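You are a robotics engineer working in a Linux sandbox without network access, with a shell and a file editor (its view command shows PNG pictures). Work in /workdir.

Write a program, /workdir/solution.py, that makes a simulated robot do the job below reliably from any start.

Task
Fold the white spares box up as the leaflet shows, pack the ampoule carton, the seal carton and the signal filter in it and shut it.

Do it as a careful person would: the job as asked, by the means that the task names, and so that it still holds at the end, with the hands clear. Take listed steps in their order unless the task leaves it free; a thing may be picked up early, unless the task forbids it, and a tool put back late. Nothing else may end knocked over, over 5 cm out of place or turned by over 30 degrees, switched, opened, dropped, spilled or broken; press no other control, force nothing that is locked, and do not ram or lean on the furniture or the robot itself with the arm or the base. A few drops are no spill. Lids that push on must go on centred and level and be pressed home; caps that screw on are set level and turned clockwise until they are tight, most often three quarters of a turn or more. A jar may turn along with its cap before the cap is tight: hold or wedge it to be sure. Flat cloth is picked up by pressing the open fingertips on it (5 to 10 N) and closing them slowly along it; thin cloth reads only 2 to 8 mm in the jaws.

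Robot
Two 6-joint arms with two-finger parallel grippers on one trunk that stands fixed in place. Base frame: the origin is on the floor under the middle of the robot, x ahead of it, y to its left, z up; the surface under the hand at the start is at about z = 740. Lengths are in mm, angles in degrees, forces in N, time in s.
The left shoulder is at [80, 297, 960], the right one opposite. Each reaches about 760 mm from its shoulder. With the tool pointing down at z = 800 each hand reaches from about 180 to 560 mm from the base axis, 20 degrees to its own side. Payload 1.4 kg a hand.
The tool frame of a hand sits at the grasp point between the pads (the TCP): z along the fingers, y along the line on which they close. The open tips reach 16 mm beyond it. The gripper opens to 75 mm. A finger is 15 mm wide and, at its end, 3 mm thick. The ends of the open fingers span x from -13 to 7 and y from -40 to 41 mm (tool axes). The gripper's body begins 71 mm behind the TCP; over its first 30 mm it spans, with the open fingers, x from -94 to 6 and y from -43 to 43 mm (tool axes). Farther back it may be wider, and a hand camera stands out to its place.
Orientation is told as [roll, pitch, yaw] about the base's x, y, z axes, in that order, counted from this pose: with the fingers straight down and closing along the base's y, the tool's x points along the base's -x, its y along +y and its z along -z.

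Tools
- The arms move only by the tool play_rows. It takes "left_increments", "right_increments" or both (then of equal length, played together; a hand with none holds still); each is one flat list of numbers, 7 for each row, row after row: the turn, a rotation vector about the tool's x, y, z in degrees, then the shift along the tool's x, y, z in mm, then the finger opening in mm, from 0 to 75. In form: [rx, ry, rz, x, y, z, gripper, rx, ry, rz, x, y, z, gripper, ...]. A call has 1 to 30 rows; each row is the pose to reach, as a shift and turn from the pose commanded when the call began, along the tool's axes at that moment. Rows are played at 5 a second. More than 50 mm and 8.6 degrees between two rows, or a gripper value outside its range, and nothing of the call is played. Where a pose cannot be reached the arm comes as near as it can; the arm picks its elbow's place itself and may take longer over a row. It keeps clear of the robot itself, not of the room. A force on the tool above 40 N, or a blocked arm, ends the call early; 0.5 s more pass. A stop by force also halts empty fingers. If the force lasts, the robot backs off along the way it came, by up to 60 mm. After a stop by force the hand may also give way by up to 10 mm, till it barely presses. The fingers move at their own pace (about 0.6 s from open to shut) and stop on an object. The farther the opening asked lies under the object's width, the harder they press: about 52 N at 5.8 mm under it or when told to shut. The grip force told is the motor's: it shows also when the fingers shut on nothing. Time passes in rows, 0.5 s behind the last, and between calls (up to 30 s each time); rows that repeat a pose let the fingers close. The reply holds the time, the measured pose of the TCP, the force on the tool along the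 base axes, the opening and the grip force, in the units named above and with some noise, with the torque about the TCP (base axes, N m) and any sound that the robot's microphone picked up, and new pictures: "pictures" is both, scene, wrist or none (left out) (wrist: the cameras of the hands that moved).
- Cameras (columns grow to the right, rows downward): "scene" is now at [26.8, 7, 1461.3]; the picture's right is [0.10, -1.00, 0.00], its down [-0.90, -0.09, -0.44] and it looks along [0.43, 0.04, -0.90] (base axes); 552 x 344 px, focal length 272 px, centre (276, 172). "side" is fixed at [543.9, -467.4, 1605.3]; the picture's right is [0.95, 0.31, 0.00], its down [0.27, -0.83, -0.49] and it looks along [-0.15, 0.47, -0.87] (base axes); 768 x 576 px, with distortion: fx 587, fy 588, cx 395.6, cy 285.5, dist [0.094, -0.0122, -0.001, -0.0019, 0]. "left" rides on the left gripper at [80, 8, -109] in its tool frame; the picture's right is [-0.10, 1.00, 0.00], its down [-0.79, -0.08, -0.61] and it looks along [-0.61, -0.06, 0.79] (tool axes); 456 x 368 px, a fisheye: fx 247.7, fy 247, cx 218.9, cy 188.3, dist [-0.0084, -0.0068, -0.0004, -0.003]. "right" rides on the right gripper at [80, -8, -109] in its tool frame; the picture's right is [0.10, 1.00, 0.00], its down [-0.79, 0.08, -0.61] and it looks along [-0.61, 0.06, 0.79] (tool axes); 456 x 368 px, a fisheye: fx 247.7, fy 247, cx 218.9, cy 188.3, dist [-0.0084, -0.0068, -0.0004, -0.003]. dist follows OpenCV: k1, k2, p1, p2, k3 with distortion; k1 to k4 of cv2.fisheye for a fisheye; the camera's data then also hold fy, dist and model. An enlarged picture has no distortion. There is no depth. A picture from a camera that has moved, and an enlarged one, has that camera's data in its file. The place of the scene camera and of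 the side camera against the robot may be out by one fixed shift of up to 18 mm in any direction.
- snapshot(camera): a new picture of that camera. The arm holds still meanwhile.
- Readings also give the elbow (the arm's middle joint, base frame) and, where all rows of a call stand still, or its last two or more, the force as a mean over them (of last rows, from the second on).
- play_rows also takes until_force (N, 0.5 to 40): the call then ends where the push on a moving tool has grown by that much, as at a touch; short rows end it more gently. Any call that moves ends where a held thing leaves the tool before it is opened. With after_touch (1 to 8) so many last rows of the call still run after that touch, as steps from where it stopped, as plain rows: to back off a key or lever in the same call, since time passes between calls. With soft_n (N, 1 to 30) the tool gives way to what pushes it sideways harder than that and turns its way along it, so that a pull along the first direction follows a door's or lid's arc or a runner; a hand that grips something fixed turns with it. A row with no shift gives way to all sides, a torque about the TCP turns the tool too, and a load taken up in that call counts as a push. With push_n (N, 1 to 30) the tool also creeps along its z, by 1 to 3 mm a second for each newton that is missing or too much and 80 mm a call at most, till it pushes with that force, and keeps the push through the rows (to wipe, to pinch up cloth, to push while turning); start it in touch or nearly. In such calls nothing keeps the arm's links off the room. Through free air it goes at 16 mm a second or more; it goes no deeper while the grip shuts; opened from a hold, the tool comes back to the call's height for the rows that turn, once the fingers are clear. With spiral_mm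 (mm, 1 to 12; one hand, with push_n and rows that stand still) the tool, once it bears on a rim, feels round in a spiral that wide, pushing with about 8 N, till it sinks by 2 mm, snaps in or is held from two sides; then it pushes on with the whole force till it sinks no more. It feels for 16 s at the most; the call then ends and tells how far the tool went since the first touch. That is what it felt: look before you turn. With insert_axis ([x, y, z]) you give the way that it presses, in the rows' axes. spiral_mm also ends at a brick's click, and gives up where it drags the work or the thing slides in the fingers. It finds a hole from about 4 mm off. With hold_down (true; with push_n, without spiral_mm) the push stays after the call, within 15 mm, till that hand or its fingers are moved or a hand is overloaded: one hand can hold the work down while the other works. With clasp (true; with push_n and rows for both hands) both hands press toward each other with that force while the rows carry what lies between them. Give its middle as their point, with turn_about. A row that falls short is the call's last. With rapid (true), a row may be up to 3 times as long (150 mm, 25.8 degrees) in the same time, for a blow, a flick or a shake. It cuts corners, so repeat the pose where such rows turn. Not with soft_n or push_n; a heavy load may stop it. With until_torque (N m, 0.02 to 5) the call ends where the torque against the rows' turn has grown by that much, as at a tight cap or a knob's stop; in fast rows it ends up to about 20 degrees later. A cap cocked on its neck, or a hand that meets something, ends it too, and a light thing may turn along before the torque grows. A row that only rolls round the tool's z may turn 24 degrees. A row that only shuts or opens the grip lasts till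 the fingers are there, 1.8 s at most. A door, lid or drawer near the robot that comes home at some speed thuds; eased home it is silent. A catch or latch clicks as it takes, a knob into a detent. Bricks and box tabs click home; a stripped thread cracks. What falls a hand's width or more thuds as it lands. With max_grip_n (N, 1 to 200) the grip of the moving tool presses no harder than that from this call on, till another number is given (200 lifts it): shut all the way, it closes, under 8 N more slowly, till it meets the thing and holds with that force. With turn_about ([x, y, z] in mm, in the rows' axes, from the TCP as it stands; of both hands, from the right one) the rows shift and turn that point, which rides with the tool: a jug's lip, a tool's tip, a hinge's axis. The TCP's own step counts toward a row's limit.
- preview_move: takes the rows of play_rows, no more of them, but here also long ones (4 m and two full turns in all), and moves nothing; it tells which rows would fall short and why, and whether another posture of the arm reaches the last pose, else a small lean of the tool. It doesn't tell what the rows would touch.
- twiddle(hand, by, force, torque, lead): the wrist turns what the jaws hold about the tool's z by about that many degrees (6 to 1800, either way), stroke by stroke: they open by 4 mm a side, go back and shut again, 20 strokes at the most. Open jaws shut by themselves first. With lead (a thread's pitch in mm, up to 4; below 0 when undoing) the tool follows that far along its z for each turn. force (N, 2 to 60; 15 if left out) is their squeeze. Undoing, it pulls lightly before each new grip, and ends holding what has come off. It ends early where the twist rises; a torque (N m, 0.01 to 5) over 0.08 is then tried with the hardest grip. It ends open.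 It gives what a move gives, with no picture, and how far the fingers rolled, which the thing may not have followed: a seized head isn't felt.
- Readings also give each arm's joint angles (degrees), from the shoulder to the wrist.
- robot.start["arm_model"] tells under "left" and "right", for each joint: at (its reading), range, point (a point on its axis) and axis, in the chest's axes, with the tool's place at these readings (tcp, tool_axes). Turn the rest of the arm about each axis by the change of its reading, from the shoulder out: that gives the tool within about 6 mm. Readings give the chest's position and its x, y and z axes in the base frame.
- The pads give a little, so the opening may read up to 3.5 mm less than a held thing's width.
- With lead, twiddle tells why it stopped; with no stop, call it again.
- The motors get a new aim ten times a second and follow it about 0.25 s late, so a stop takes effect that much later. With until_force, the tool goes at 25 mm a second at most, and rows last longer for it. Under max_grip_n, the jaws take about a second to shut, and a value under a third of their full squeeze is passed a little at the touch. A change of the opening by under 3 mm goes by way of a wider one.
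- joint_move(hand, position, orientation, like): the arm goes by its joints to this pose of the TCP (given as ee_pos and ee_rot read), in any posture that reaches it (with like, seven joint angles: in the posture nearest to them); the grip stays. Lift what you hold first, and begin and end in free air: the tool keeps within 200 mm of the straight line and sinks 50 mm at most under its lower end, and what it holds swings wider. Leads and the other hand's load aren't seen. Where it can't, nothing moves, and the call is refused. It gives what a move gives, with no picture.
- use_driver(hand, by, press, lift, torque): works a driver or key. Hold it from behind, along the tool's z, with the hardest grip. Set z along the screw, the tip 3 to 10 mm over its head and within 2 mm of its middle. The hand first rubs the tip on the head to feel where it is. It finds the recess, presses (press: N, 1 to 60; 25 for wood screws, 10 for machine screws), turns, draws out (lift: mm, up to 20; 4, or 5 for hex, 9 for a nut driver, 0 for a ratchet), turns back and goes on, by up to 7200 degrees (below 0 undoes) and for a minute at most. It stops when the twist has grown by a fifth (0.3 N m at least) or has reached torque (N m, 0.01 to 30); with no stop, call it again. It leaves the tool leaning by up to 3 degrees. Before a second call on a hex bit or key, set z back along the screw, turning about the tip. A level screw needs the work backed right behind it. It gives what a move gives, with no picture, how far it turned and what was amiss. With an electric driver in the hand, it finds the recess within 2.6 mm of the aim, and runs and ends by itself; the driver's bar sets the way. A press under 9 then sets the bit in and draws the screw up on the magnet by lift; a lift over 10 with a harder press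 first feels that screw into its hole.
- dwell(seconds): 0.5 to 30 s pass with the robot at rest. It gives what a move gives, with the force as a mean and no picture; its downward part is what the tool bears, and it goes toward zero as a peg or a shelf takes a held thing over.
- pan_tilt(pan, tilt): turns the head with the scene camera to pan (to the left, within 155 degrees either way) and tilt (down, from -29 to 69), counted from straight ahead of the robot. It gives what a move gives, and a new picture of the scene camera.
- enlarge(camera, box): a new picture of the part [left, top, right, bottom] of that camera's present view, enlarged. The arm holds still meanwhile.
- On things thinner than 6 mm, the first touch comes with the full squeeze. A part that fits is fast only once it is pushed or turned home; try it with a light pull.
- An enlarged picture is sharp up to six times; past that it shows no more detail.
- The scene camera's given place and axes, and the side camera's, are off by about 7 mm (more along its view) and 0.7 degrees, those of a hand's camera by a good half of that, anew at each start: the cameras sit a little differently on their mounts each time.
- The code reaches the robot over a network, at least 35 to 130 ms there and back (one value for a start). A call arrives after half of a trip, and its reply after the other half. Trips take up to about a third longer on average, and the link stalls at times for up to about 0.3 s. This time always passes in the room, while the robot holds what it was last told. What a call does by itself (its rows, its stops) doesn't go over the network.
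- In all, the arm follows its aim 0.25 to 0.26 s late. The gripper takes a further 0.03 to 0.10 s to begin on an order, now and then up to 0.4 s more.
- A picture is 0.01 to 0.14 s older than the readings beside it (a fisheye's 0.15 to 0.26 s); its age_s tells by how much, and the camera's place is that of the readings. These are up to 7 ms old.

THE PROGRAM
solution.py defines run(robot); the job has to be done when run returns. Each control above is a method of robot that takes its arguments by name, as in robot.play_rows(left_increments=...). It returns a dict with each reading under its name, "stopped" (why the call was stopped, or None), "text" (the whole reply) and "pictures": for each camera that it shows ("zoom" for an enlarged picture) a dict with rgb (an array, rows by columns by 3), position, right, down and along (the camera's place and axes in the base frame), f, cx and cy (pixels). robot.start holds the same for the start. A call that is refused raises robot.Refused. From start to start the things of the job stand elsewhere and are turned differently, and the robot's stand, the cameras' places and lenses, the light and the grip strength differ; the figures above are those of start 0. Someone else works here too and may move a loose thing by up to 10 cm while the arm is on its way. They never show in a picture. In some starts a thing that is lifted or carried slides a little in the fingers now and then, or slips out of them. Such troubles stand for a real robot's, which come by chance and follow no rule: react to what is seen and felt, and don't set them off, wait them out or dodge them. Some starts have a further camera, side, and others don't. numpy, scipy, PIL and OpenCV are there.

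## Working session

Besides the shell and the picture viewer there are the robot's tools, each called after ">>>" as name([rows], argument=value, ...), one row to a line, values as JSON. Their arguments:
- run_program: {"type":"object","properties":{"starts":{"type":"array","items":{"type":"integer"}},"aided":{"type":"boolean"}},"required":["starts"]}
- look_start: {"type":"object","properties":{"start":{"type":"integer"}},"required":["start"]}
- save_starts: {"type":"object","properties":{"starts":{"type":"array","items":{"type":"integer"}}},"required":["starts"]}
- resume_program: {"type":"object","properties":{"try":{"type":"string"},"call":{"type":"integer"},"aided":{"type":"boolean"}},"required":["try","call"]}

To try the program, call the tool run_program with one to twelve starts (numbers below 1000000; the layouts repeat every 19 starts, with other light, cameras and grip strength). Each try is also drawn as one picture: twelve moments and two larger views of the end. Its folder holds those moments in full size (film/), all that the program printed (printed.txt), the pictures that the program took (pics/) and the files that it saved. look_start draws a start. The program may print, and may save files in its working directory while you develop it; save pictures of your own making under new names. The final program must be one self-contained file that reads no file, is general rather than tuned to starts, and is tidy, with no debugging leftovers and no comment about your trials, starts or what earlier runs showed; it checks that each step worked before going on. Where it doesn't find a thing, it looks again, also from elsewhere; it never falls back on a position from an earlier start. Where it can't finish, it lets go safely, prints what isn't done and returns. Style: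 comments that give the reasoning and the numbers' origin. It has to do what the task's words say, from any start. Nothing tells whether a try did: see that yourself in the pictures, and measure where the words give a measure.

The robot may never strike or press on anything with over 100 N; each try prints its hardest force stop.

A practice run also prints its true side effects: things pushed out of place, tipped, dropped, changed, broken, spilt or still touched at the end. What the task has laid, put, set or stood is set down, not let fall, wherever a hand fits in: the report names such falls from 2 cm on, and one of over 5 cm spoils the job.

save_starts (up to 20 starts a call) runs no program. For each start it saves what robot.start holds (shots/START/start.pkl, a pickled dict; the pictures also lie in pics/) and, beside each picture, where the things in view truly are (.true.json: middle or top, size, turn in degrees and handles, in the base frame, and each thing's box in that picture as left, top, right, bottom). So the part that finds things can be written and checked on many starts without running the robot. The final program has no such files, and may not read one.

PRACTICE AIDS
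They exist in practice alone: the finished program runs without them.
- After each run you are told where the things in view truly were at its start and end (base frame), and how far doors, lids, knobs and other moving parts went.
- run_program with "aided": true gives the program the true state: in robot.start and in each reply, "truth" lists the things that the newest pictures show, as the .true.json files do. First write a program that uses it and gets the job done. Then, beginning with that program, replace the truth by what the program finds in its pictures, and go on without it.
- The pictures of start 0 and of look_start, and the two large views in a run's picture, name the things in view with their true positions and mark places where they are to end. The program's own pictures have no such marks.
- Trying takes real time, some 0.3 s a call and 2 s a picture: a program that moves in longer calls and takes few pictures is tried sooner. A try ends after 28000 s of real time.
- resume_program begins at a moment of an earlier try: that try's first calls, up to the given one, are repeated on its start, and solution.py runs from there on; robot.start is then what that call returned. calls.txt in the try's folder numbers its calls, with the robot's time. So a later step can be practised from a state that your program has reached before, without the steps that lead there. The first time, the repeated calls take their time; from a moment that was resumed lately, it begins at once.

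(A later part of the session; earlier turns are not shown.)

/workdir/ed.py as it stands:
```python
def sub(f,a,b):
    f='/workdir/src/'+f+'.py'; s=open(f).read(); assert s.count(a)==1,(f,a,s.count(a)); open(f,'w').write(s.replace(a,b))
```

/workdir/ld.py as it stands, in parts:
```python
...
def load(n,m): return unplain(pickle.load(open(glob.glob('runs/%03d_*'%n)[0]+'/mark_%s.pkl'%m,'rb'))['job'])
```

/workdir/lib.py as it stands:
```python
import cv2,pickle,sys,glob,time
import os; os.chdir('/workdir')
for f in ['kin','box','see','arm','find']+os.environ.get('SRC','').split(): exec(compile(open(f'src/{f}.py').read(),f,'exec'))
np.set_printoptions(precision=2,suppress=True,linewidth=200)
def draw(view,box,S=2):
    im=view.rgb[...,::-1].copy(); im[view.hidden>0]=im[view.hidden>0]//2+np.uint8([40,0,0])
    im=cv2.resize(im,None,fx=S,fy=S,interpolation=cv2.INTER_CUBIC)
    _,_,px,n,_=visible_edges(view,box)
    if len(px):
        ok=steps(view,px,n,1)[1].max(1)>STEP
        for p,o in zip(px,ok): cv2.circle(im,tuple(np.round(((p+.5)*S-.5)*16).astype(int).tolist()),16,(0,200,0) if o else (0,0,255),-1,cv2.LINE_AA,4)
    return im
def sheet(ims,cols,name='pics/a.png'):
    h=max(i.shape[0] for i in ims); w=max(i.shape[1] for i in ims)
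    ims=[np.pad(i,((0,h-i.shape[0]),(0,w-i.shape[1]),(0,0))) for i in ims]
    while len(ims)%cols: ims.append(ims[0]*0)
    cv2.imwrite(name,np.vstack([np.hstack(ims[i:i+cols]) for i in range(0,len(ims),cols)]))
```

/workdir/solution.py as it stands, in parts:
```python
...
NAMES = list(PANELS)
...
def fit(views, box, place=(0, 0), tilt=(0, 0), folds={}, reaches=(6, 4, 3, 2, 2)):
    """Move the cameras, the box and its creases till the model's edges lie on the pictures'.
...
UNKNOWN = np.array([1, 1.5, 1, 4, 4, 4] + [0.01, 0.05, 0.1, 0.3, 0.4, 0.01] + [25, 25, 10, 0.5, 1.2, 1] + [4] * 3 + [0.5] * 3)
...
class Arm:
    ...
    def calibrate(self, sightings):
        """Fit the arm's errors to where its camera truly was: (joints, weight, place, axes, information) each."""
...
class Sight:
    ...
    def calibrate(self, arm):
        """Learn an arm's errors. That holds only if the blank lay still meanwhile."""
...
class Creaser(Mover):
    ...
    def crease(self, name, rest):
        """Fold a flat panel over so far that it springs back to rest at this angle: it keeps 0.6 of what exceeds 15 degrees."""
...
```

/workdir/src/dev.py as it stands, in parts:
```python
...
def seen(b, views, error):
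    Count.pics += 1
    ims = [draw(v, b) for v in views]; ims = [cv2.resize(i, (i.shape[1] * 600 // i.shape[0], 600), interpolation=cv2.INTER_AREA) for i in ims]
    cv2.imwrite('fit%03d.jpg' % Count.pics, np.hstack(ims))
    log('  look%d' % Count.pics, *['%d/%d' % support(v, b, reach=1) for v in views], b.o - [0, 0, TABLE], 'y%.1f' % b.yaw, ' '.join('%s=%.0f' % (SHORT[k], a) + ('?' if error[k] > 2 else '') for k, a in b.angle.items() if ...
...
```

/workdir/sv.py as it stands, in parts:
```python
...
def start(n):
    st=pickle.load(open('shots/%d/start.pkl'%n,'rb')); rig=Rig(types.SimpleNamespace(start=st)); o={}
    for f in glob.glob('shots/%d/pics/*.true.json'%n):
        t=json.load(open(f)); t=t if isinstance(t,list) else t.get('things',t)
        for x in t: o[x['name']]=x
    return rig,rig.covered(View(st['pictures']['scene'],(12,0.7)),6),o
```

```bash
cd /workdir && cat src/steps.py
```

```text
# ---------------------------------------------------------------- the leaflet's steps
def across(box, v, h, tilt, gap, finger=0, push=(0, 0), u=0):
    """A hand that closes along v, its camera toward the robot and its wrist tilted toward the lid's end of the box.

    At (v, h) is the fingertip on the lid's side (finger=1) or that on the front's (-1); push is along v and upward.
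    """
    R = tool_axes(box.R @ [0, -sin(tilt), -cos(tilt)], -box.flip * box.R[:, 0])
    return touching(box(box.flip * u, v, h), R, gap, [0, box.flip * finger * gap / 2, 16], box.R @ [0, *push])


def ear_pose(box, arm, name, angle, height, gap):
    """The hand on an ear; at 90 degrees its camera is toward the robot.

    It holds the ear 43 mm out and by its upper edge only, or the finger's broad side would jam between ear and side.
    """
    su, sv = np.sign(PANELS[name][1])
    p = box.copy(**{name: angle}).point(name, su * 141, sv * 121)
    p[2] = TABLE + height
    pose = Pose(p, rv(UP * su * sv * (angle - 90)) @ tool_axes(-UP, -box.flip * box.R[:, 0]), gap)
    # The wrist's roll may not reach to where the swing begins. There the jaws stay a little open and one finger pushes.
    roll = arm.joints(pose)[0][5]
    short = (roll - np.clip(roll, arm.limits[5, 0] + 4, arm.limits[5, 1] - 4)) * (angle < 90)
    return pose.but(R=rv(-short * arm.sense[5] * pose.R[:, 2]) @ pose.R, gap=max(gap, 10 + abs(short) if abs(short) > 4 else 0))


class Job(Creaser):
    @property
    def hands(self):
        """The arm at the front wall's end of the box, and that at the lid's."""
        return self.rig.arms[::-self.box.flip]

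    def prepare(self):
        self.survey()
        for arm in self.rig.arms:
            self.calibrate(arm)
        self.clear_table()

    def raise_sides(self):
        """First the side that is easier to reach: it is then the handle to move the box by.

        They must rest upright. On a side that leans out the ears stick up, and the inner wall cannot pass them.
        """
        poses = partial(self.crease_poses, self.box)
        self.creases(sorted(SIDES, key=lambda side: -self.roomiest(poses, self.crease_options(side))[1]), 88)

    # -- ears
    def fold_ear(self, arm, name, hold):
        """Take an ear between the pads and swing it to 158 degrees. Held there, it sets so that it rests at about 90."""
        rig, now = self.rig, self.box.angle[name]
        pose = partial(ear_pose, self.box.copy(**{PANELS[name][0]: 88}), arm, name)     # the pads draw the side upright
        rig.must(arm, *[ear_pose(self.box, arm, name, now, height, 55 if now < 45 else 40) for height in (95, 72, 50)])
        rig.must(arm, *[pose(angle, 50, 0) for angle in np.linspace(now, 158, 24)], spin=42)
        hand(self, name, arm)  # DEV
        held = arm.gap > 1.1        # card between the pads reads 2 mm
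        rig.call('dwell', seconds=hold if held else 0.5)
        rig.must(arm, *[pose(angle, 50, 0) for angle in np.arange(150, 85, -8)], *[pose(86, height, 30) for height in (50, 50, 110)], spin=42)
        if not held:
            raise Trouble('the ear was missed')
        self.box.angle[name] = 90

    def fold_ears(self, end, least):
        """One hand holds the box down by its other end. An ear counts as in only if the hand's camera has seen it so."""
        names = [end + ' ear-', end + ' ear+'][::self.box.flip]
        arm, holder = self.hands[::1 if end == 'front' else -1]
        loose = {name: (-51, 120 if self.box.angle[name] > 20 else 20) for name in names if self.box.angle[name] < least}

        def holding(box):
            if end == 'front':
                return across(box, 170, CARD, 15, 0, push=(0, -15))
            return across(box, *((-78, 51) if box.angle['front'] > 70 else (-155, CARD)), -25, 0, push=(0, -15))

        def action():
            self.arrange(lambda box: [(holder, holding(box))] + [(arm, ear_pose(box, arm, name, angle, height, 30))
                                                                 for name in loose for angle, height in ((0, 95), (90, 50), (158, 50))], at_home=True)
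            self.park(arm)
            self.press(holder, holding(self.box))
            for name in list(loose):
                self.fly(arm, ear_pose(self.box, arm, name, self.box.angle[name], 95, 55))
                self.look(arm, {name: loose[name]})
                if self.box.angle[name] < least:
                    loose[name] = -51, 120
                    self.fold_ear(arm, name, 5 if end == 'front' else 10)
                    self.look(arm, {name: loose[name]})
                if self.box.angle[name] >= least:
                    del loose[name]
            self.park(arm)
            self.release(holder)

        self.attempt(action, lambda: not loose, loose, tries=5)

    def turn_ears_in(self):
        self.fold_ears('front', 74)
        self.fold_ears('back', 84)      # with less, the back wall rides on the ears' lower edges and jams

    # -- the double front wall
    @staticmethod
    def side_grip(box, tip, gap):
        """The hand on the near side, with the box tipped up by this angle about the far side's foot."""
        turn, foot = rv(tip * box.flip * box.R[:, 1]), box(101.5 * box.flip, 0, 0)
        return Pose(foot + turn @ (box(-103 * box.flip, -20, 36) - foot), turn @ tool_axes(-UP, box.R[:, 1]), gap)

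    @staticmethod
    def rolling(box):
        """The way of one fingertip: up behind the front wall, over the inner wall and down with it.

        The other finger follows on the outside of the front wall and keeps it up. The pushes are what a crease takes.
        """
        arc = [(-81.5 - 80 * cos(t), 80 * sin(t), -35, gap, (push * sin(t), push * cos(t)))
               for t, gap, push in ((14, 0, 0), (30, 0, 3), (45, 0, 3), (60, 0, 3), (75, 75, 3))]
        over = [(-81, 85, -35, 75, (4, 0)), (-62, 77, -32, 75, (4, -3)), (-47, 61, -28, 60, (2, -5)), (-43, 44, -24, 45, (0, -6)),
                (-48, 28, -8, 38, (0, -5)), (-53, 14, 10, 32, (0, -3))]
        if box.angle['inner'] > 25:     # it has been rolled before and is curled: the following finger has to set it up
            arc, over[:3] = [(-125, 60, -50, 60, (0, 0))], [(-100, 68, -50, 60, (0, 0)), (-46, 68, -50, 60, (6, 0)), (-44, 58, -38, 52, (4, -4))]
        return [across(box, v, h, tilt, gap, 1 + 3 / max(gap, 3), push, -20) for v, h, tilt, gap, push in arc + over]

    def latch(self, arm):
        """The two tabs stand on the base, short of their slots. Rolling the pinched wall lifts them over and sinks them."""
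        rig, box, heard = self.rig, self.box, self.rig.clicks

        def pinch(tilt, width, gap, press=2):
            pose = across(box, -83 + width / 2, 33, tilt, gap, u=-20)
            return touching(pose.p + pose.R @ TIP, pose.R, gap, [0, 0, -2], -press * UP)

        for _ in range(3):
            rig.must(arm, pinch(10, 20, 0), pinch(10, 20, 0), spin=15, max_grip_n=25)
            rig.must(arm, pinch(2, 14, 0), pinch(-4, 10, 0), pinch(-4, 10, 0), spin=15)
            hand(self, 'lift', arm)  # DEV
            if arm.gap < 6:     # less than two walls
                raise Trouble('the inner wall got away')
            rig.must(arm, pinch(0, 10, 0), pinch(0, 10, 0), spin=15, max_grip_n=200)
            for _ in range(2):
                if arm.gap > 9.6:       # wider than two walls with the ears between: take a new bite
                    rig.must(arm, *[pinch(tilt, 10, arm.gap + 4) for tilt in (0, 5)], *[pinch(tilt, 10, 0) for tilt in (5, 5, 5, -2, -2)], spin=15)
            hand(self, 'full', arm)  # DEV
            for tilt in (5, 10, 14, 17, 19):
                rig.must(arm, pinch(tilt, 10, 0, 12), spin=15)
                if rig.clicks >= heard + 2:
                    break
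            hand(self, 'sunk %d' % tilt, arm)  # DEV
            rig.must(arm, *[pinch(0, 10, 22)] * 3, spin=15)
            if rig.clicks >= heard + 2:
                break
        rig.must(arm, across(box, -76, 80, 0, 22, u=-20))

    def roll_front(self):
        rig, (arm, helper), heard = self.rig, self.hands, self.rig.clicks

        def holding(box):
            return across(box, 46, CARD, 40, 0, push=(0, -20), u=-25)

        def wedge(box, v, h):
            """Off a steeper finger the wall would slide, and take the box along."""
            return across(box, v, h, -50, 0, u=-20)

        def action():
            self.arrange(lambda box: [(helper, self.side_grip(box, tip, 40)) for tip in (0, 16)] + [(helper, holding(box)), (arm, wedge(box, -205, 10))]
                         + [(arm, pose) for pose in self.rolling(box)[-6::5]], at_home=True)
            self.park(helper)
            self.fly(arm, wedge(self.box, -205, 40))
            self.look(arm, loose)
            if self.box.angle['inner'] <= 25:       # the other hand tips the box up by a side, so that a fingertip gets under the wall
                grip = partial(self.side_grip, self.box)
                rig.must(arm, wedge(self.box, -205, 10))
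                self.fly(helper, grip(0, 40).raised(50))
                rig.must(helper, grip(0, 40), grip(0, 0))
                rig.must(helper, grip(16, 0), grip(16, 0))
                hand(self, 'lifted', helper)  # DEV
                rig.must(arm, *[wedge(self.box, -160, 8)] * 2)
                hand(self, 'under', arm)  # DEV
                rig.must(helper, grip(3, 0), grip(3, 40), grip(0, 40).raised(70))
                hand(self, 'off', arm)  # DEV
            self.press(helper, holding(self.box))
            self.look(arm, loose or {'front': (0, 30)})
            if self.box.angle['front'] < 3.5:
                raise Trouble('the fingertip did not get under the front wall')
            *path, down, last = self.rolling(self.box)
            loose.update(front=(0, 100), top=(0, 30, 30), inner=(0, 60, 60))
            self.box = self.box.copy(front=50, top=30, inner=60)        # about as it springs back unless it latches
            for pose in path:
                rig.must(arm, pose, speed=60)
            rig.must(arm, down, down, speed=60)
            for more in (6, 12):        # the ears may have to be wedged aside
                hand(self, 'rolled', arm, down.at)  # DEV
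                if arm.point(down.at)[2] < TABLE + 34:
                    break
                rig.must(arm, *[down.but(push=down.push - more * UP)] * 3)
            rig.must(arm, last, speed=60)
            hand(self, 'last', arm, last.at)  # DEV
            self.latch(arm)
            self.release(helper)
            if rig.clicks == heard:
                raise Trouble('the tabs did not click home')
            self.watch(helper, self.box(0, -30, 0))
            self.box = self.box.copy(front=90, top=82, inner=98)
            self.look(arm, {'front': (0, 100)})

        loose = {}
        self.attempt(action, lambda: rig.clicks > heard and self.box.angle['front'] > 84, loose, tries=5)
        self.box = self.box.copy(top=82, inner=98)

    # -- the lid
    def crease_lid(self):
        """Wings and flap can only be creased while the lid lies on the table. The far wing first: it is near the leaflet."""
        self.creases(['wing+', 'wing-'][::self.box.flip], 92)
        self.creases(['flap'], 58)

    @staticmethod
    def flap_grip(box, back, gap, pull=0):
        """The hand on the flap with the back wall at this angle. The flap unbends by about a third of that."""
        bent = box.copy(back=back, flap=box.angle['flap'] - back / 3)
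        pose = across(box, 0, 0, 90 - back - bent.angle['flap'], gap)
        return Pose(bent.point('flap', 0, 312.7), pose.R, gap, pull * unit(bent.point('lid', 0, 282.7) - box(0, 81.5, 0)), np.zeros(3))

    @staticmethod
    def pushing_up(box):
        """A fingertip goes in under the lid and pushes the back wall up, with what its crease (0.3 N m) and friction take."""
        path = []
        for angle in (12, 20, 30, 45, 60, 75, 90):
            force, drag = min(angle / 60, 1) * 300 * sin(angle) / 33, 0.5 * (angle < 90)
            push = force * (-sin(angle) - drag * cos(angle)), force * (cos(angle) - drag * sin(angle))
            path.append(across(box, 84 + 33 * cos(angle) / sin(angle), 28 + angle / 18, 58, 0, push=push))
        return path

    def raise_back(self):
        rig, (holder, arm) = self.rig, self.hands

        def holding(box):
            return across(box, 10, CARD, -25, 0, push=(0, -20))

        def action():
            self.arrange(lambda box: [(holder, holding(box)), (arm, across(box, 310, 26, 55, 0)), (arm, self.pushing_up(box)[-1]),
                                      (arm, self.flap_grip(box.copy(flap=58), 55, 0, 8))], at_home=True)
            self.park(holder)
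            self.fly(arm, across(self.box, 340, 90, 40, 30))
            self.look(arm)
            box = self.box
            self.press(holder, holding(box))
            if box.angle['back'] < 12:      # lift the lid by its flap till the crease keeps it off the table
                grip = self.flap_grip(box, box.angle['back'], 30)
                rig.must(arm, grip.but(p=grip.p - 45 * grip.R[:, 2]), grip, grip.but(gap=0))
                rig.must(arm, *[self.flap_grip(box, back, 0, 8) for back in (15, 25, 40, 55, 55, 55)], spin=30)
                hand(self, 'swing', arm)  # DEV
                rig.must(arm, self.flap_grip(box, 40, 0, 3), self.flap_grip(box, 25, 0))
                rig.must(arm, arm.goal.but(gap=40), arm.goal.but(gap=40, p=arm.goal.p - 50 * arm.goal.R[:, 2]))
                hand(self, 'off', arm)  # DEV
            rig.must(arm, across(box, 330, 110, 40, 0), across(box, 310, 26, 55, 0), speed=160)
            path = self.pushing_up(box)
            for pose in path:
                rig.must(arm, pose, speed=50)
            hand(self, 'up', arm)  # DEV
            rig.call('dwell', seconds=10)
            rig.must(arm, *[pose.but(push=pose.push / 3) for pose in path[-2:2:-1]], across(box, 290, 40, 58, 0), speed=70)
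            self.release(holder)
            self.box = box.copy(back=45, lid=15)
            self.look(holder, {'back': (0, 80), 'lid': (-4, 40)})

        self.fold_ears('back', 82)
        self.attempt(action, lambda: self.box.angle['back'] > 33, {'back': (0, 80), 'lid': (-4, 40)})

    # -- packing
    def place_for(self, box, name):
        """The cartons lie side by side and the filter across their ends, clear of wings and flap and with room for the fingers."""
        u, v, turn = {'ampoule carton': (24, -28, 0), 'seal carton': (24, 33, 0), 'signal filter': (-58, 0, 90)}[name]
        return Item(name, box(box.flip * u, 4 + box.flip * v, CARD + ITEM_HEIGHT / 2), box.yaw + turn)

    def places_inside(self, name):
        """An item's own place and the free ones near it, if need be at the cost of the places of those still to come."""
        own, taken = self.place_for(self.box, name), self.others(name)
        kept = [self.place_for(self.box, item.name).outline(8) for item in self.items.values() if item.name != name and not self.packed(item)]
        places = [Item(name, own.p + self.box.R @ [du, dv, 0], own.yaw + turn) for du, dv in grid((110, 10), (84, 6)) for turn in (0, 90)]
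        places = [place for place in places if self.packed(place, 20) and (abs(self.box.local(place.outline(18))[:, :2] - [0, 2]) < [96, 75]).all()
                  and all(apart(place.outline(7), thing) > 0 for thing in taken)]
        if not places:
            raise Trouble('there is no room left for the %s' % name)
        places = [place for place in places if all(apart(place.outline(), thing) > 0 for thing in kept)] or places
        return sorted(places, key=lambda place: np.linalg.norm(place.p - own.p) + place.yaw - own.yaw)

    def pack(self):
        arms = {name: self.rig.arms[int(self.items[name].p[1] < self.box.o[1])] for name in ITEMS}
        arranged = []

        def poses(box, *turns):
            return [(arms[name], self.grip_of(self.place_for(box, name), turned).raised(60)) for name, turned in zip(ITEMS, turns)]

        self.attempt(lambda: arranged.append(self.arrange(poses, list(product((1, -1), repeat=3)))), lambda: arranged)
        for _ in range(2):      # the second round finds them all in their places, unless one has been shifted
            for name in ITEMS:
                self.locate(name)
                self.bring(name, partial(self.places_inside, name), partial(self.packed, clear=13))
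        self.items = {}     # from now on they go where the box goes

    # -- shutting
    def shut(self):
        """One hand takes the back wall and the lid's rear end between its fingers, the other tucks the flap in."""
        rig, (arm, clamp) = self.rig, self.hands

        def behind(box, v, tilt, push=0, press=0):
            """The lower fingertip on the back wall; the upper one bends the lid over as the hand stands up."""
            pose = across(box, v, 36, tilt, 75, 1, (-push, -press))
            return pose.but(at=(box(0, v - 75 * cos(tilt), 36) - pose.p) @ pose.R)       # where the two fingers' forces meet

        def before(box, v, push=0):
            return across(box, v, 35, -65, 0, push=(push, 0))

        def tucking(box, v, h, span, push=(0, 0)):
            """The upper fingertip on the flap. The other is lower by the span, and 20 mm farther out."""
            return across(box, v, h, -np.degrees(np.arctan2(span, 20)), np.hypot(span, 20), 1, push)

        def tucked(box, h, span, push=18):
            """The same with the flap pushed in: the lower fingertip has met the front wall, which takes a third of the push."""
            pose = tucking(box, -63, h, span, (push, -1))
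            return pose.but(at=pose.at * [1, 0.33, 1])

        def on_lid(box, h, push=0):
            return across(box, -60, h, -35, 0, push=(0, -push))

        def height(which, finger):
            return which.point([0, self.box.flip * finger * which.gap / 2, 16])[2] - TABLE

        def opening():
            return 180 - self.box.angle['back'] - self.box.angle['lid']

        def tuck():
            self.arrange(lambda box: [(clamp, behind(box, 280, 60)), (clamp, behind(box, 83, 20, 15, 7)), (arm, before(box, -140)),
                                      (arm, tucked(box, 87, 72)), (arm, tucked(box, 52, 30)), (arm, on_lid(box, 51, 10))], at_home=True)
            self.park(clamp)
            self.fly(arm, before(self.box, -150 + min(0, self.box.local(self.box.edges())[:, 1].min() + 83)))
            self.look(arm, loose)
            box = self.box
            self.fly(clamp, behind(box, max(box.local(box.edges())[:, 1].max() + 70, 160), 60))
            rig.together({clamp: behind(box, min(200, box.local(clamp.goal.p)[1]), 60), arm: before(box, -84)}, 100)
            for v, tilt, push, press in ((130, 60, 2, 0), (100, 60, 5, 1), (83, 58, 10, 2), (83, 44, 8, 4)):
                rig.together({clamp: behind(box, v, tilt, push, press), arm: before(box, -83, push)}, 50)
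            rig.insist({clamp: behind(box, 83, 36, 2, 4), arm: before(box, -83, 2)})
            hand(self, 'clamped', clamp, clamp.goal.at)  # DEV
            rig.must(arm, before(box, -140))
            self.box = box.copy(back=90, lid=66)
            self.look(arm, {'lid': (46, 90)})
            box = self.box
            _, v, h = box.local(box.point('flap', 0, 283))
            span = min(h - 43, 72)
            rig.must(arm, tucking(box, -135, h + 10, span), tucking(box, v - 35, h + 5, span), speed=80)
            rig.settle(arm)
            # The finger swings the flap in, 28 mm from its crease. A push of over 3 N downward would drag the lid down too early.
            arc = [tucking(box, v - 30 * cos(t), h - 28 * sin(t), span, (push * sin(t), -push * cos(t))) for t, push in ((30, 0), (50, 2.5), (70, 6))]
            for pose in *arc, tucked(box, h - 28, span):
                rig.together({clamp: behind(box, 83, 36, pose.push @ box.R[:, 1], 4), arm: pose}, 30)
                hand(self, 'swing', arm, [0, box.flip * arm.gap / 2, 16])  # DEV
            # Now both lower fingertips stick on their walls. The upper ones go down in step, till the flap's end is 10 mm inside.
            lead = 0
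            for h in np.arange(52, height(arm, 1) - 3, 6)[::-1]:
                tilt = min(11 + np.degrees(np.arcsin((h + 26 - 49.5) / 153)), 36)       # the lid is open by the clamp's tilt less 11 degrees
                span = np.clip(h - height(arm, -1), 25, 72)
                rig.together({clamp: behind(box, 83, tilt - lead, 18, 8), arm: tucked(box, h, span)}, 30)
                lead = np.clip(lead + (height(clamp, -1) - 36 - 75 * sin(tilt)) / 1.2, 0, 8)        # a degree is 1.2 mm
                hand(self, 'tuck %d low %.0f clamp %.0f lead %.1f' % (h, height(arm, -1), height(clamp, -1), lead), arm, [0, box.flip * arm.gap / 2, 16])  # DEV
            rig.together({clamp: behind(box, 83, 19 - lead, 3, 8), arm: tucked(box, 52, span, 3)}, 30)
            arm.trim = np.zeros(3)
            rig.must(arm, tucking(box, -100, 75, span), tucking(box, -140, 58, 38))
            # If the flap has come down over the wall's outer edge, pressing the lid would straighten it for good.
            self.box = box.copy(lid=86, flap=90)
            self.look(arm, {'lid': (64, 96), 'flap': (12, 116)})
            _, v, h = self.box.local(np.array([self.box.point('flap', 0, along) for along in (322.3, 283)])).T
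            if v[0] < -92 and np.interp(-83, v, h) > 45:
                raise Trouble('the flap did not go in')
            rig.must(arm, tucking(box, -125, 120, 38), on_lid(box, 110))
            hand(self, 'off', arm)  # DEV

        def action():
            clamped = opening() > 20 or heights[-1] > 57        # else the flap is in, and the lid has only sprung up a little
            if clamped:
                tuck()
            else:
                self.fly(arm, on_lid(self.box, 110))
            box = self.box
            rig.must(arm, on_lid(box, 75), on_lid(box, 66, 2), speed=60)
            rig.insist({arm: on_lid(box, 51.5, 3)})
            hand(self, 'pressed', arm)  # DEV
            heights.append(height(arm, 0))
            if heights[-1] > 57:
                raise Trouble('the lid did not go down')
            rig.call('dwell', seconds=15)       # the creases set
            if clamped:
                clamp.trim = np.zeros(3)
                drawn = clamp.goal.but(p=clamp.goal.p - 25 * clamp.goal.R[:, 2])
                rig.must(clamp, drawn.raised(0), drawn.raised(80))
            arm.trim = np.zeros(3)
            rig.must(arm, on_lid(box, 56), on_lid(box, 90), speed=30)
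            rig.must(arm, before(box, -170).raised(60))
            self.watch(clamp, box(0, 0, 0))
            rig.call('dwell', seconds=5)
            self.box = box.copy(back=88, lid=93, flap=86)
            self.look(arm, loose)
            # The rim of the open box has much the same edges as the shut lid, but then the things in it show.
            view = self.scene_view(self.box(0, 0, 20), 300)
            if any(find_item(view, name, self.around) for name in ITEMS):
                self.box = self.box.copy(back=55, lid=55, flap=60)
                self.look(arm, loose | {'lid': (8, 75)})

        # It is shut if the fingertip has felt the lid at the walls' height, and the lid is seen to have stayed down.
        loose, heights = {'back': (34, 91), 'lid': (8, 96), 'flap': (2, 92)}, [np.inf]
        self.attempt(action, lambda: heights[-1] < 57 and opening() < 6, loose, tries=5)


def run(robot):
    job = Job(robot)
    steps = [('finding things', job.prepare), ('the sides', job.raise_sides), ('the ears', job.turn_ears_in), ('the front wall', job.roll_front),
             ('the wings and the flap', job.crease_lid), ('the back wall', job.raise_back), ('packing', job.pack), ('shutting', job.shut)]
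    for k, (_, step) in enumerate(steps):
        try:
            step()
        except Exception as trouble:        # also a fit that has nothing to go by: the hands must let go in any case
            print('Not done: %s (%s).' % (', '.join(what for what, _ in steps[k:]), trouble))
            break
    else:
        print('The box is folded, packed and shut.')
    job.stand_clear()
```

```bash
cd /workdir; cat ed.py
```

```text
def sub(f,a,b):
    f='/workdir/src/'+f+'.py'; s=open(f).read(); assert s.count(a)==1,(f,a,s.count(a)); open(f,'w').write(s.replace(a,b))
```

View /workdir/start0/pics/000_scene.png

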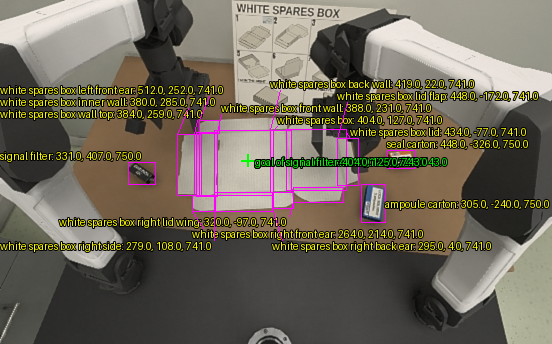

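```bash
cd /workdir && ls pics | head -30; ls runs | head -12; ls runs/001*/pics runs/002*/pics runs/000*/pics 2>/dev/null | head -60
```

```text
a.png
b.png
poses.pkl
sheet.png
002_start0
003_start0
004_start0
005_start16
006_start16
007_start16
008_start16
009_start11
010_start11
011_start11
012_start11
013_start11
runs/002_start0/pics:
002_zoom.png
004_zoom.png
005_zoom.png
```

View /workdir/runs/002_start0/pics/002_zoom.png

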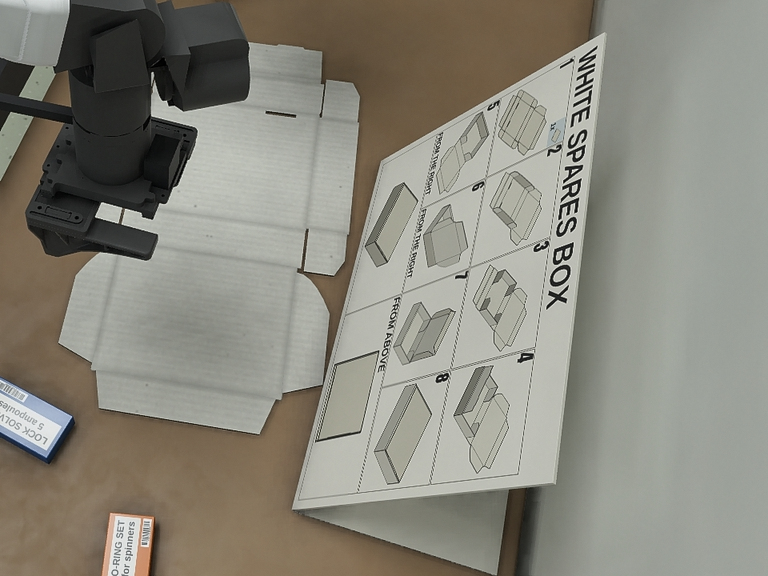

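```bash
cd /workdir && ls runs/003_start0/pics runs/004_start0/pics | head -30; ls -d runs/066* runs/068*; ls runs/066_start59 | head -40
```

```text
runs/066_start59
runs/066_start60
runs/066_start61
runs/066_start62
runs/066_start64
runs/066_start65
runs/066_start68
runs/066_start69
runs/066_start72
runs/066_start73
runs/066_start75
runs/066_start78
runs/068_start68
runs/068_start86
runs/068_start87
runs/068_start93
calls.txt
film
film.png
fit001.jpg
fit002.jpg
fit003.jpg
fit004.jpg
fit005.jpg
fit006.jpg
fit007.jpg
fit008.jpg
fit009.jpg
fit010.jpg
fit011.jpg
fit012.jpg
fit013.jpg
fit014.jpg
fit015.jpg
fit016.jpg
fit017.jpg
fit018.jpg
fit019.jpg
fit020.jpg
fit021.jpg
fit022.jpg
fit023.jpg
fit024.jpg
fit025.jpg
fit026.jpg
fit027.jpg
fit028.jpg
fit029.jpg
fit030.jpg
fit031.jpg
fit032.jpg
fit033.jpg
fit034.jpg
fit035.jpg
fit036.jpg
fit037.jpgls: cannot access 'runs/003_start0/pics': No such file or directory
ls: cannot access 'runs/004_start0/pics': No such file or directory
```

```bash
cd /workdir && cat > t_tidy.py <<'EOF'
from ed import sub
sub('job', "misses = arm.calibrate(sightings)", "arm.calibrate(sightings)")
sub('job', "log('cal', arm.name, len(sightings), misses, 't%.0f'", "log('cal', arm.name, len(sightings), 't%.0f'")
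sub('arm', """        result = least_squares(misses, self.error, loss='soft_l1', f_scale=2, x_scale=UNKNOWN, ftol=1e-3)
        self.error = result.x
""", """        self.error = least_squares(misses, self.error, loss='soft_l1', f_scale=2, x_scale=UNKNOWN, ftol=1e-3).x
""")
sub('arm', "        return np.sqrt(np.mean(result.fun[len(UNKNOWN):].reshape(-1, 6) ** 2, 1))\n", "")
sub('job', "_, error = fit(views, box,", "fit(views, box,")
sub('job', "seen(box, views, error)", "seen(box, views)")
sub('job', "information, _ = fit(", "information = fit(")
sub('dev', "def seen(b, views, error):", "def seen(b, views):")
sub('dev', " + ('?' if error[k] > 2 else '')", "")
sub('see', ", and the standard error of each crease.", ".")
sub('see', """    error = np.zeros(len(sigma))
    error[free] = np.sqrt(np.diag(np.linalg.inv(H[np.ix_(free, free)] + prior)))
    return H[:6, :6], dict(zip(NAMES, error[-len(NAMES):]))
""", "    return H[:6, :6]\n")
EOF
python3 t_tidy.py && ./fin && cp solution.py old/clean_069.py && rm -rf old/src_069 && cp -r src old/src_069
cat ld.py; cat lv; ./lv 66/59 'MARK crease_lid' 3; ./lv 66/59 'MARK raise_back' 22
python3 - <<'EOF'
import pickle,numpy as np
s=pickle.load(open('/workdir/shots/16/start.pkl','rb'))
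print(s['arm_model']['left']['range'], s['arm_model']['right']['range'])
EOF
for s in 59 60 61 62 64 65 69 72 73 75 78; do echo $s $(grep MARK runs/066_start$s/log.txt | awk '{printf "%s:%d@%d ", $2,$3,$4}'); done
```

```text
2093 lines
import os; os.environ['SRC']='job move fold steps'
exec(open('/workdir/lib.py').read())
def unplain(o):
    if isinstance(o, (list, tuple)): return type(o)(unplain(x) for x in o)
    if isinstance(o, dict):
        d = {k: unplain(x) for k, x in o.items() if k != '__c'}
        if '__c' not in o: return d
        x = object.__new__(globals()[o['__c']]); x.__dict__.update(d); return x
    return o
def load(n,m): return unplain(pickle.load(open(glob.glob('runs/%03d_*'%n)[0]+'/mark_%s.pkl'%m,'rb'))['job'])
#!/bin/bash
# usage: lv RUN/START [FROM] [N]  compact log view
d=$(ls -d /workdir/runs/$(printf %03d ${1%/*})_start${1#*/})
sed -n "/${2:-.}/,\$p" $d/log.txt | sed -E -e 's/ (s[-+]|fe[-+]|top|iw|w[-+])=[-0-9]+\??//g' -e 's/ +/ /g' | cut -c1-${W:-175} | head -${3:-40}
MARK crease_lid 558 980.0
crease wing+ left -15 1 room 6
 look46 110/110 60/73 412/478 [351.9 -17. -0.3] y8.6 fw=90 be-=92 be+=89 TRUE be-=91 be+=88 | 363 -10 741 y8 t0
MARK raise_back 764 1316.8
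 look67 189/333 75/111 537/571 [369.8 -57.1 0.3] y4.0 fw=91 fl=59 be-=91 be+=89 TRUE be-=91 be+=88 fl=59 | 380 -50 741 y4 t0
swing l t1336 [ 0.1 200.3 179.6] F [-1.8 -1.6 -6.6] g 2.0 51.8 be+=88 fw=90 bw=47 lid=9 fl=39 | 380 -48 741 y4 t0
off l t1340 [ -2.7 282.4 144.2] F [-4.5 0.8 -1.2] g 40.3 0.0 be-=91 be+=88 fw=90 bw=16 fl=51 | 380 -48 741 y4 t0
up l t1352 [-4.7 76.1 49.1] F [-0.9 9. 1.8] g 0.1 40.0 be-=92 be+=92 fw=90 bw=91 lid=20 | 382 -56 741 y3 t0
 look68 245/328 32/148 535/582 [371.9 -60.6 -0.6] y3.2 fw=91 bw=41 lid=23 fl=58 be-=92 be+=92 TRUE be-=93 be+=93 fw=90 bw=45 lid=19 | 382 -55 741 y3 t0
MARK pack 790 1369.5
 item ampoule carton [ 269.1 -381.4] 91.0 t1395 ('TRUE', [281.0, -377.0, 750.0], -89.0, 0)
 item ampoule carton [ 272.4 -385.8] 91.0 t1399 ('TRUE', [281.0, -377.0, 750.0], -89.0, 0)
grip ampoule carton r t1404 [-119.5 -317.2 4.5] F [-0.9 1. 0.2] g 46.3 29.8 be-=93 be+=93 fw=90 bw=45 fl=59 | 382 -55 741 y3 t0
down ampoule carton r t1415 [ 26.4 -23.7 6.2] F [3.9 1.2 0.7] g 46.3 29.8 be-=93 be+=93 fw=90 bw=45 lid=19 | 382 -55 741 y3 t0
 item ampoule carton [399. -84.4] 3.0 t1419 ('TRUE', [407.0, -81.0, 753.0], 3.0, 0)
 item seal carton [ 416.4 -399.1] 89.0 t1425 ('TRUE', [427.0, -395.0, 750.0], -89.0, 0)
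 item seal carton [ 417.8 -401.1] 91.0 t1430 ('TRUE', [427.0, -395.0, 750.0], -89.0, 0)
grip seal carton r t1436 [ 24.1 -342.1 2.7] F [-1.8 -0.1 0.2] g 40.4 30.0 be-=93 be+=93 fw=90 bw=45 fl=59 | 382 -55 741 y3 t0
down seal carton r t1448 [28.5 40.6 5.5] F [1.7 0.1 0.6] g 40.4 29.6 be-=93 be+=93 fw=90 bw=45 lid=19 | 382 -55 741 y3 t0
 item seal carton [397.3 -19.9] 3.0 t1451 ('TRUE', [407.0, -16.0, 753.0], 3.0, 0)
 item signal filter [ 327.8 -485.1] 1.0 t1458 ('TRUE', [339.0, -481.0, 750.0], 0.0, 0)
 item signal filter [ 331.3 -485.4] 0.0 t1461 ('TRUE', [339.0, -481.0, 750.0], 0.0, 0)
grip signal filter r t1467 [ -67.5 -419.7 4.4] F [ 0.3 -0. -0.3] g 29.8 30.8 fw=90 fl=59 | 382 -55 741 y3 t0
down signal filter r t1478 [-57.5 4.2 5.9] F [-0.8 -1.8 0.7] g 29.8 30.7 be-=93 be+=85 fw=90 bw=44 | 382 -55 741 y3 t0
 item signal filter [316.6 -55.3] 97.0 t1482 ('TRUE', [327.0, -53.0, 753.0], 93.0, 0)
[[-148.0, 173.0], [-88.0, 118.0], [0.0, 0.0], [2.0, 175.0], [-88.0, 88.0], [2.0, 178.0], [-118.0, 118.0]] [[-148.0, 173.0], [-88.0, 118.0], [0.0, 0.0], [2.0, 175.0], [-88.0, 88.0], [2.0, 178.0], [-118.0, 118.0]]
59 prepare:0@0 raise_sides:144@247 turn_ears_in:426@727 roll_front:501@896 crease_lid:558@980 raise_back:764@1316 pack:790@1369 shut:847@1488 end:895@1579
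60 prepare:0@0 raise_sides:141@233 turn_ears_in:385@649 roll_front:462@814 crease_lid:519@897 raise_back:693@1180 pack:733@1259 shut:790@1379 end:840@1470
61 prepare:0@0 raise_sides:125@203 turn_ears_in:324@556 roll_front:401@717 crease_lid:444@774 raise_back:617@1061 pack:657@1136 shut:714@1251 end:763@1341
62 prepare:0@0 raise_sides:130@216 turn_ears_in:279@504 roll_front:354@675 crease_lid:396@732 raise_back:583@1052 pack:610@1108 shut:667@1227 end:714@1320
64 prepare:0@0 raise_sides:140@232 turn_ears_in:319@582 roll_front:394@743 crease_lid:439@801 raise_back:627@1115 pack:667@1191 shut:724@1310 end:774@1406
65 prepare:0@0 raise_sides:129@213 turn_ears_in:315@566 roll_front:402@746 crease_lid:458@827 raise_back:674@1189 pack:701@1245 shut:758@1361 end:806@1451
69 prepare:0@0 raise_sides:137@226 turn_ears_in:348@606 roll_front:425@766 crease_lid:485@850 raise_back:710@1198 pack:737@1253 shut:795@1371 end:844@1462
72 prepare:0@0 raise_sides:137@219 turn_ears_in:379@604 roll_front:457@764 crease_lid:499@818 raise_back:659@1074 pack:701@1151 shut:758@1268 end:808@1360
73 prepare:0@0 raise_sides:117@192 turn_ears_in:292@509 roll_front:367@672 crease_lid:410@731 raise_back:593@1039 pack:619@1091 shut:694@1239 end:744@1333
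75 prepare:0@0 raise_sides:128@204 turn_ears_in:317@517 roll_front:391@674 crease_lid:449@758 raise_back:649@1079 pack:689@1154 shut:746@1270 end:794@1360
78 prepare:0@0 raise_sides:145@241 turn_ears_in:321@572 roll_front:398@730 crease_lid:455@811 raise_back:656@1117 pack:696@1192 shut:764@1319 end:813@1410
```

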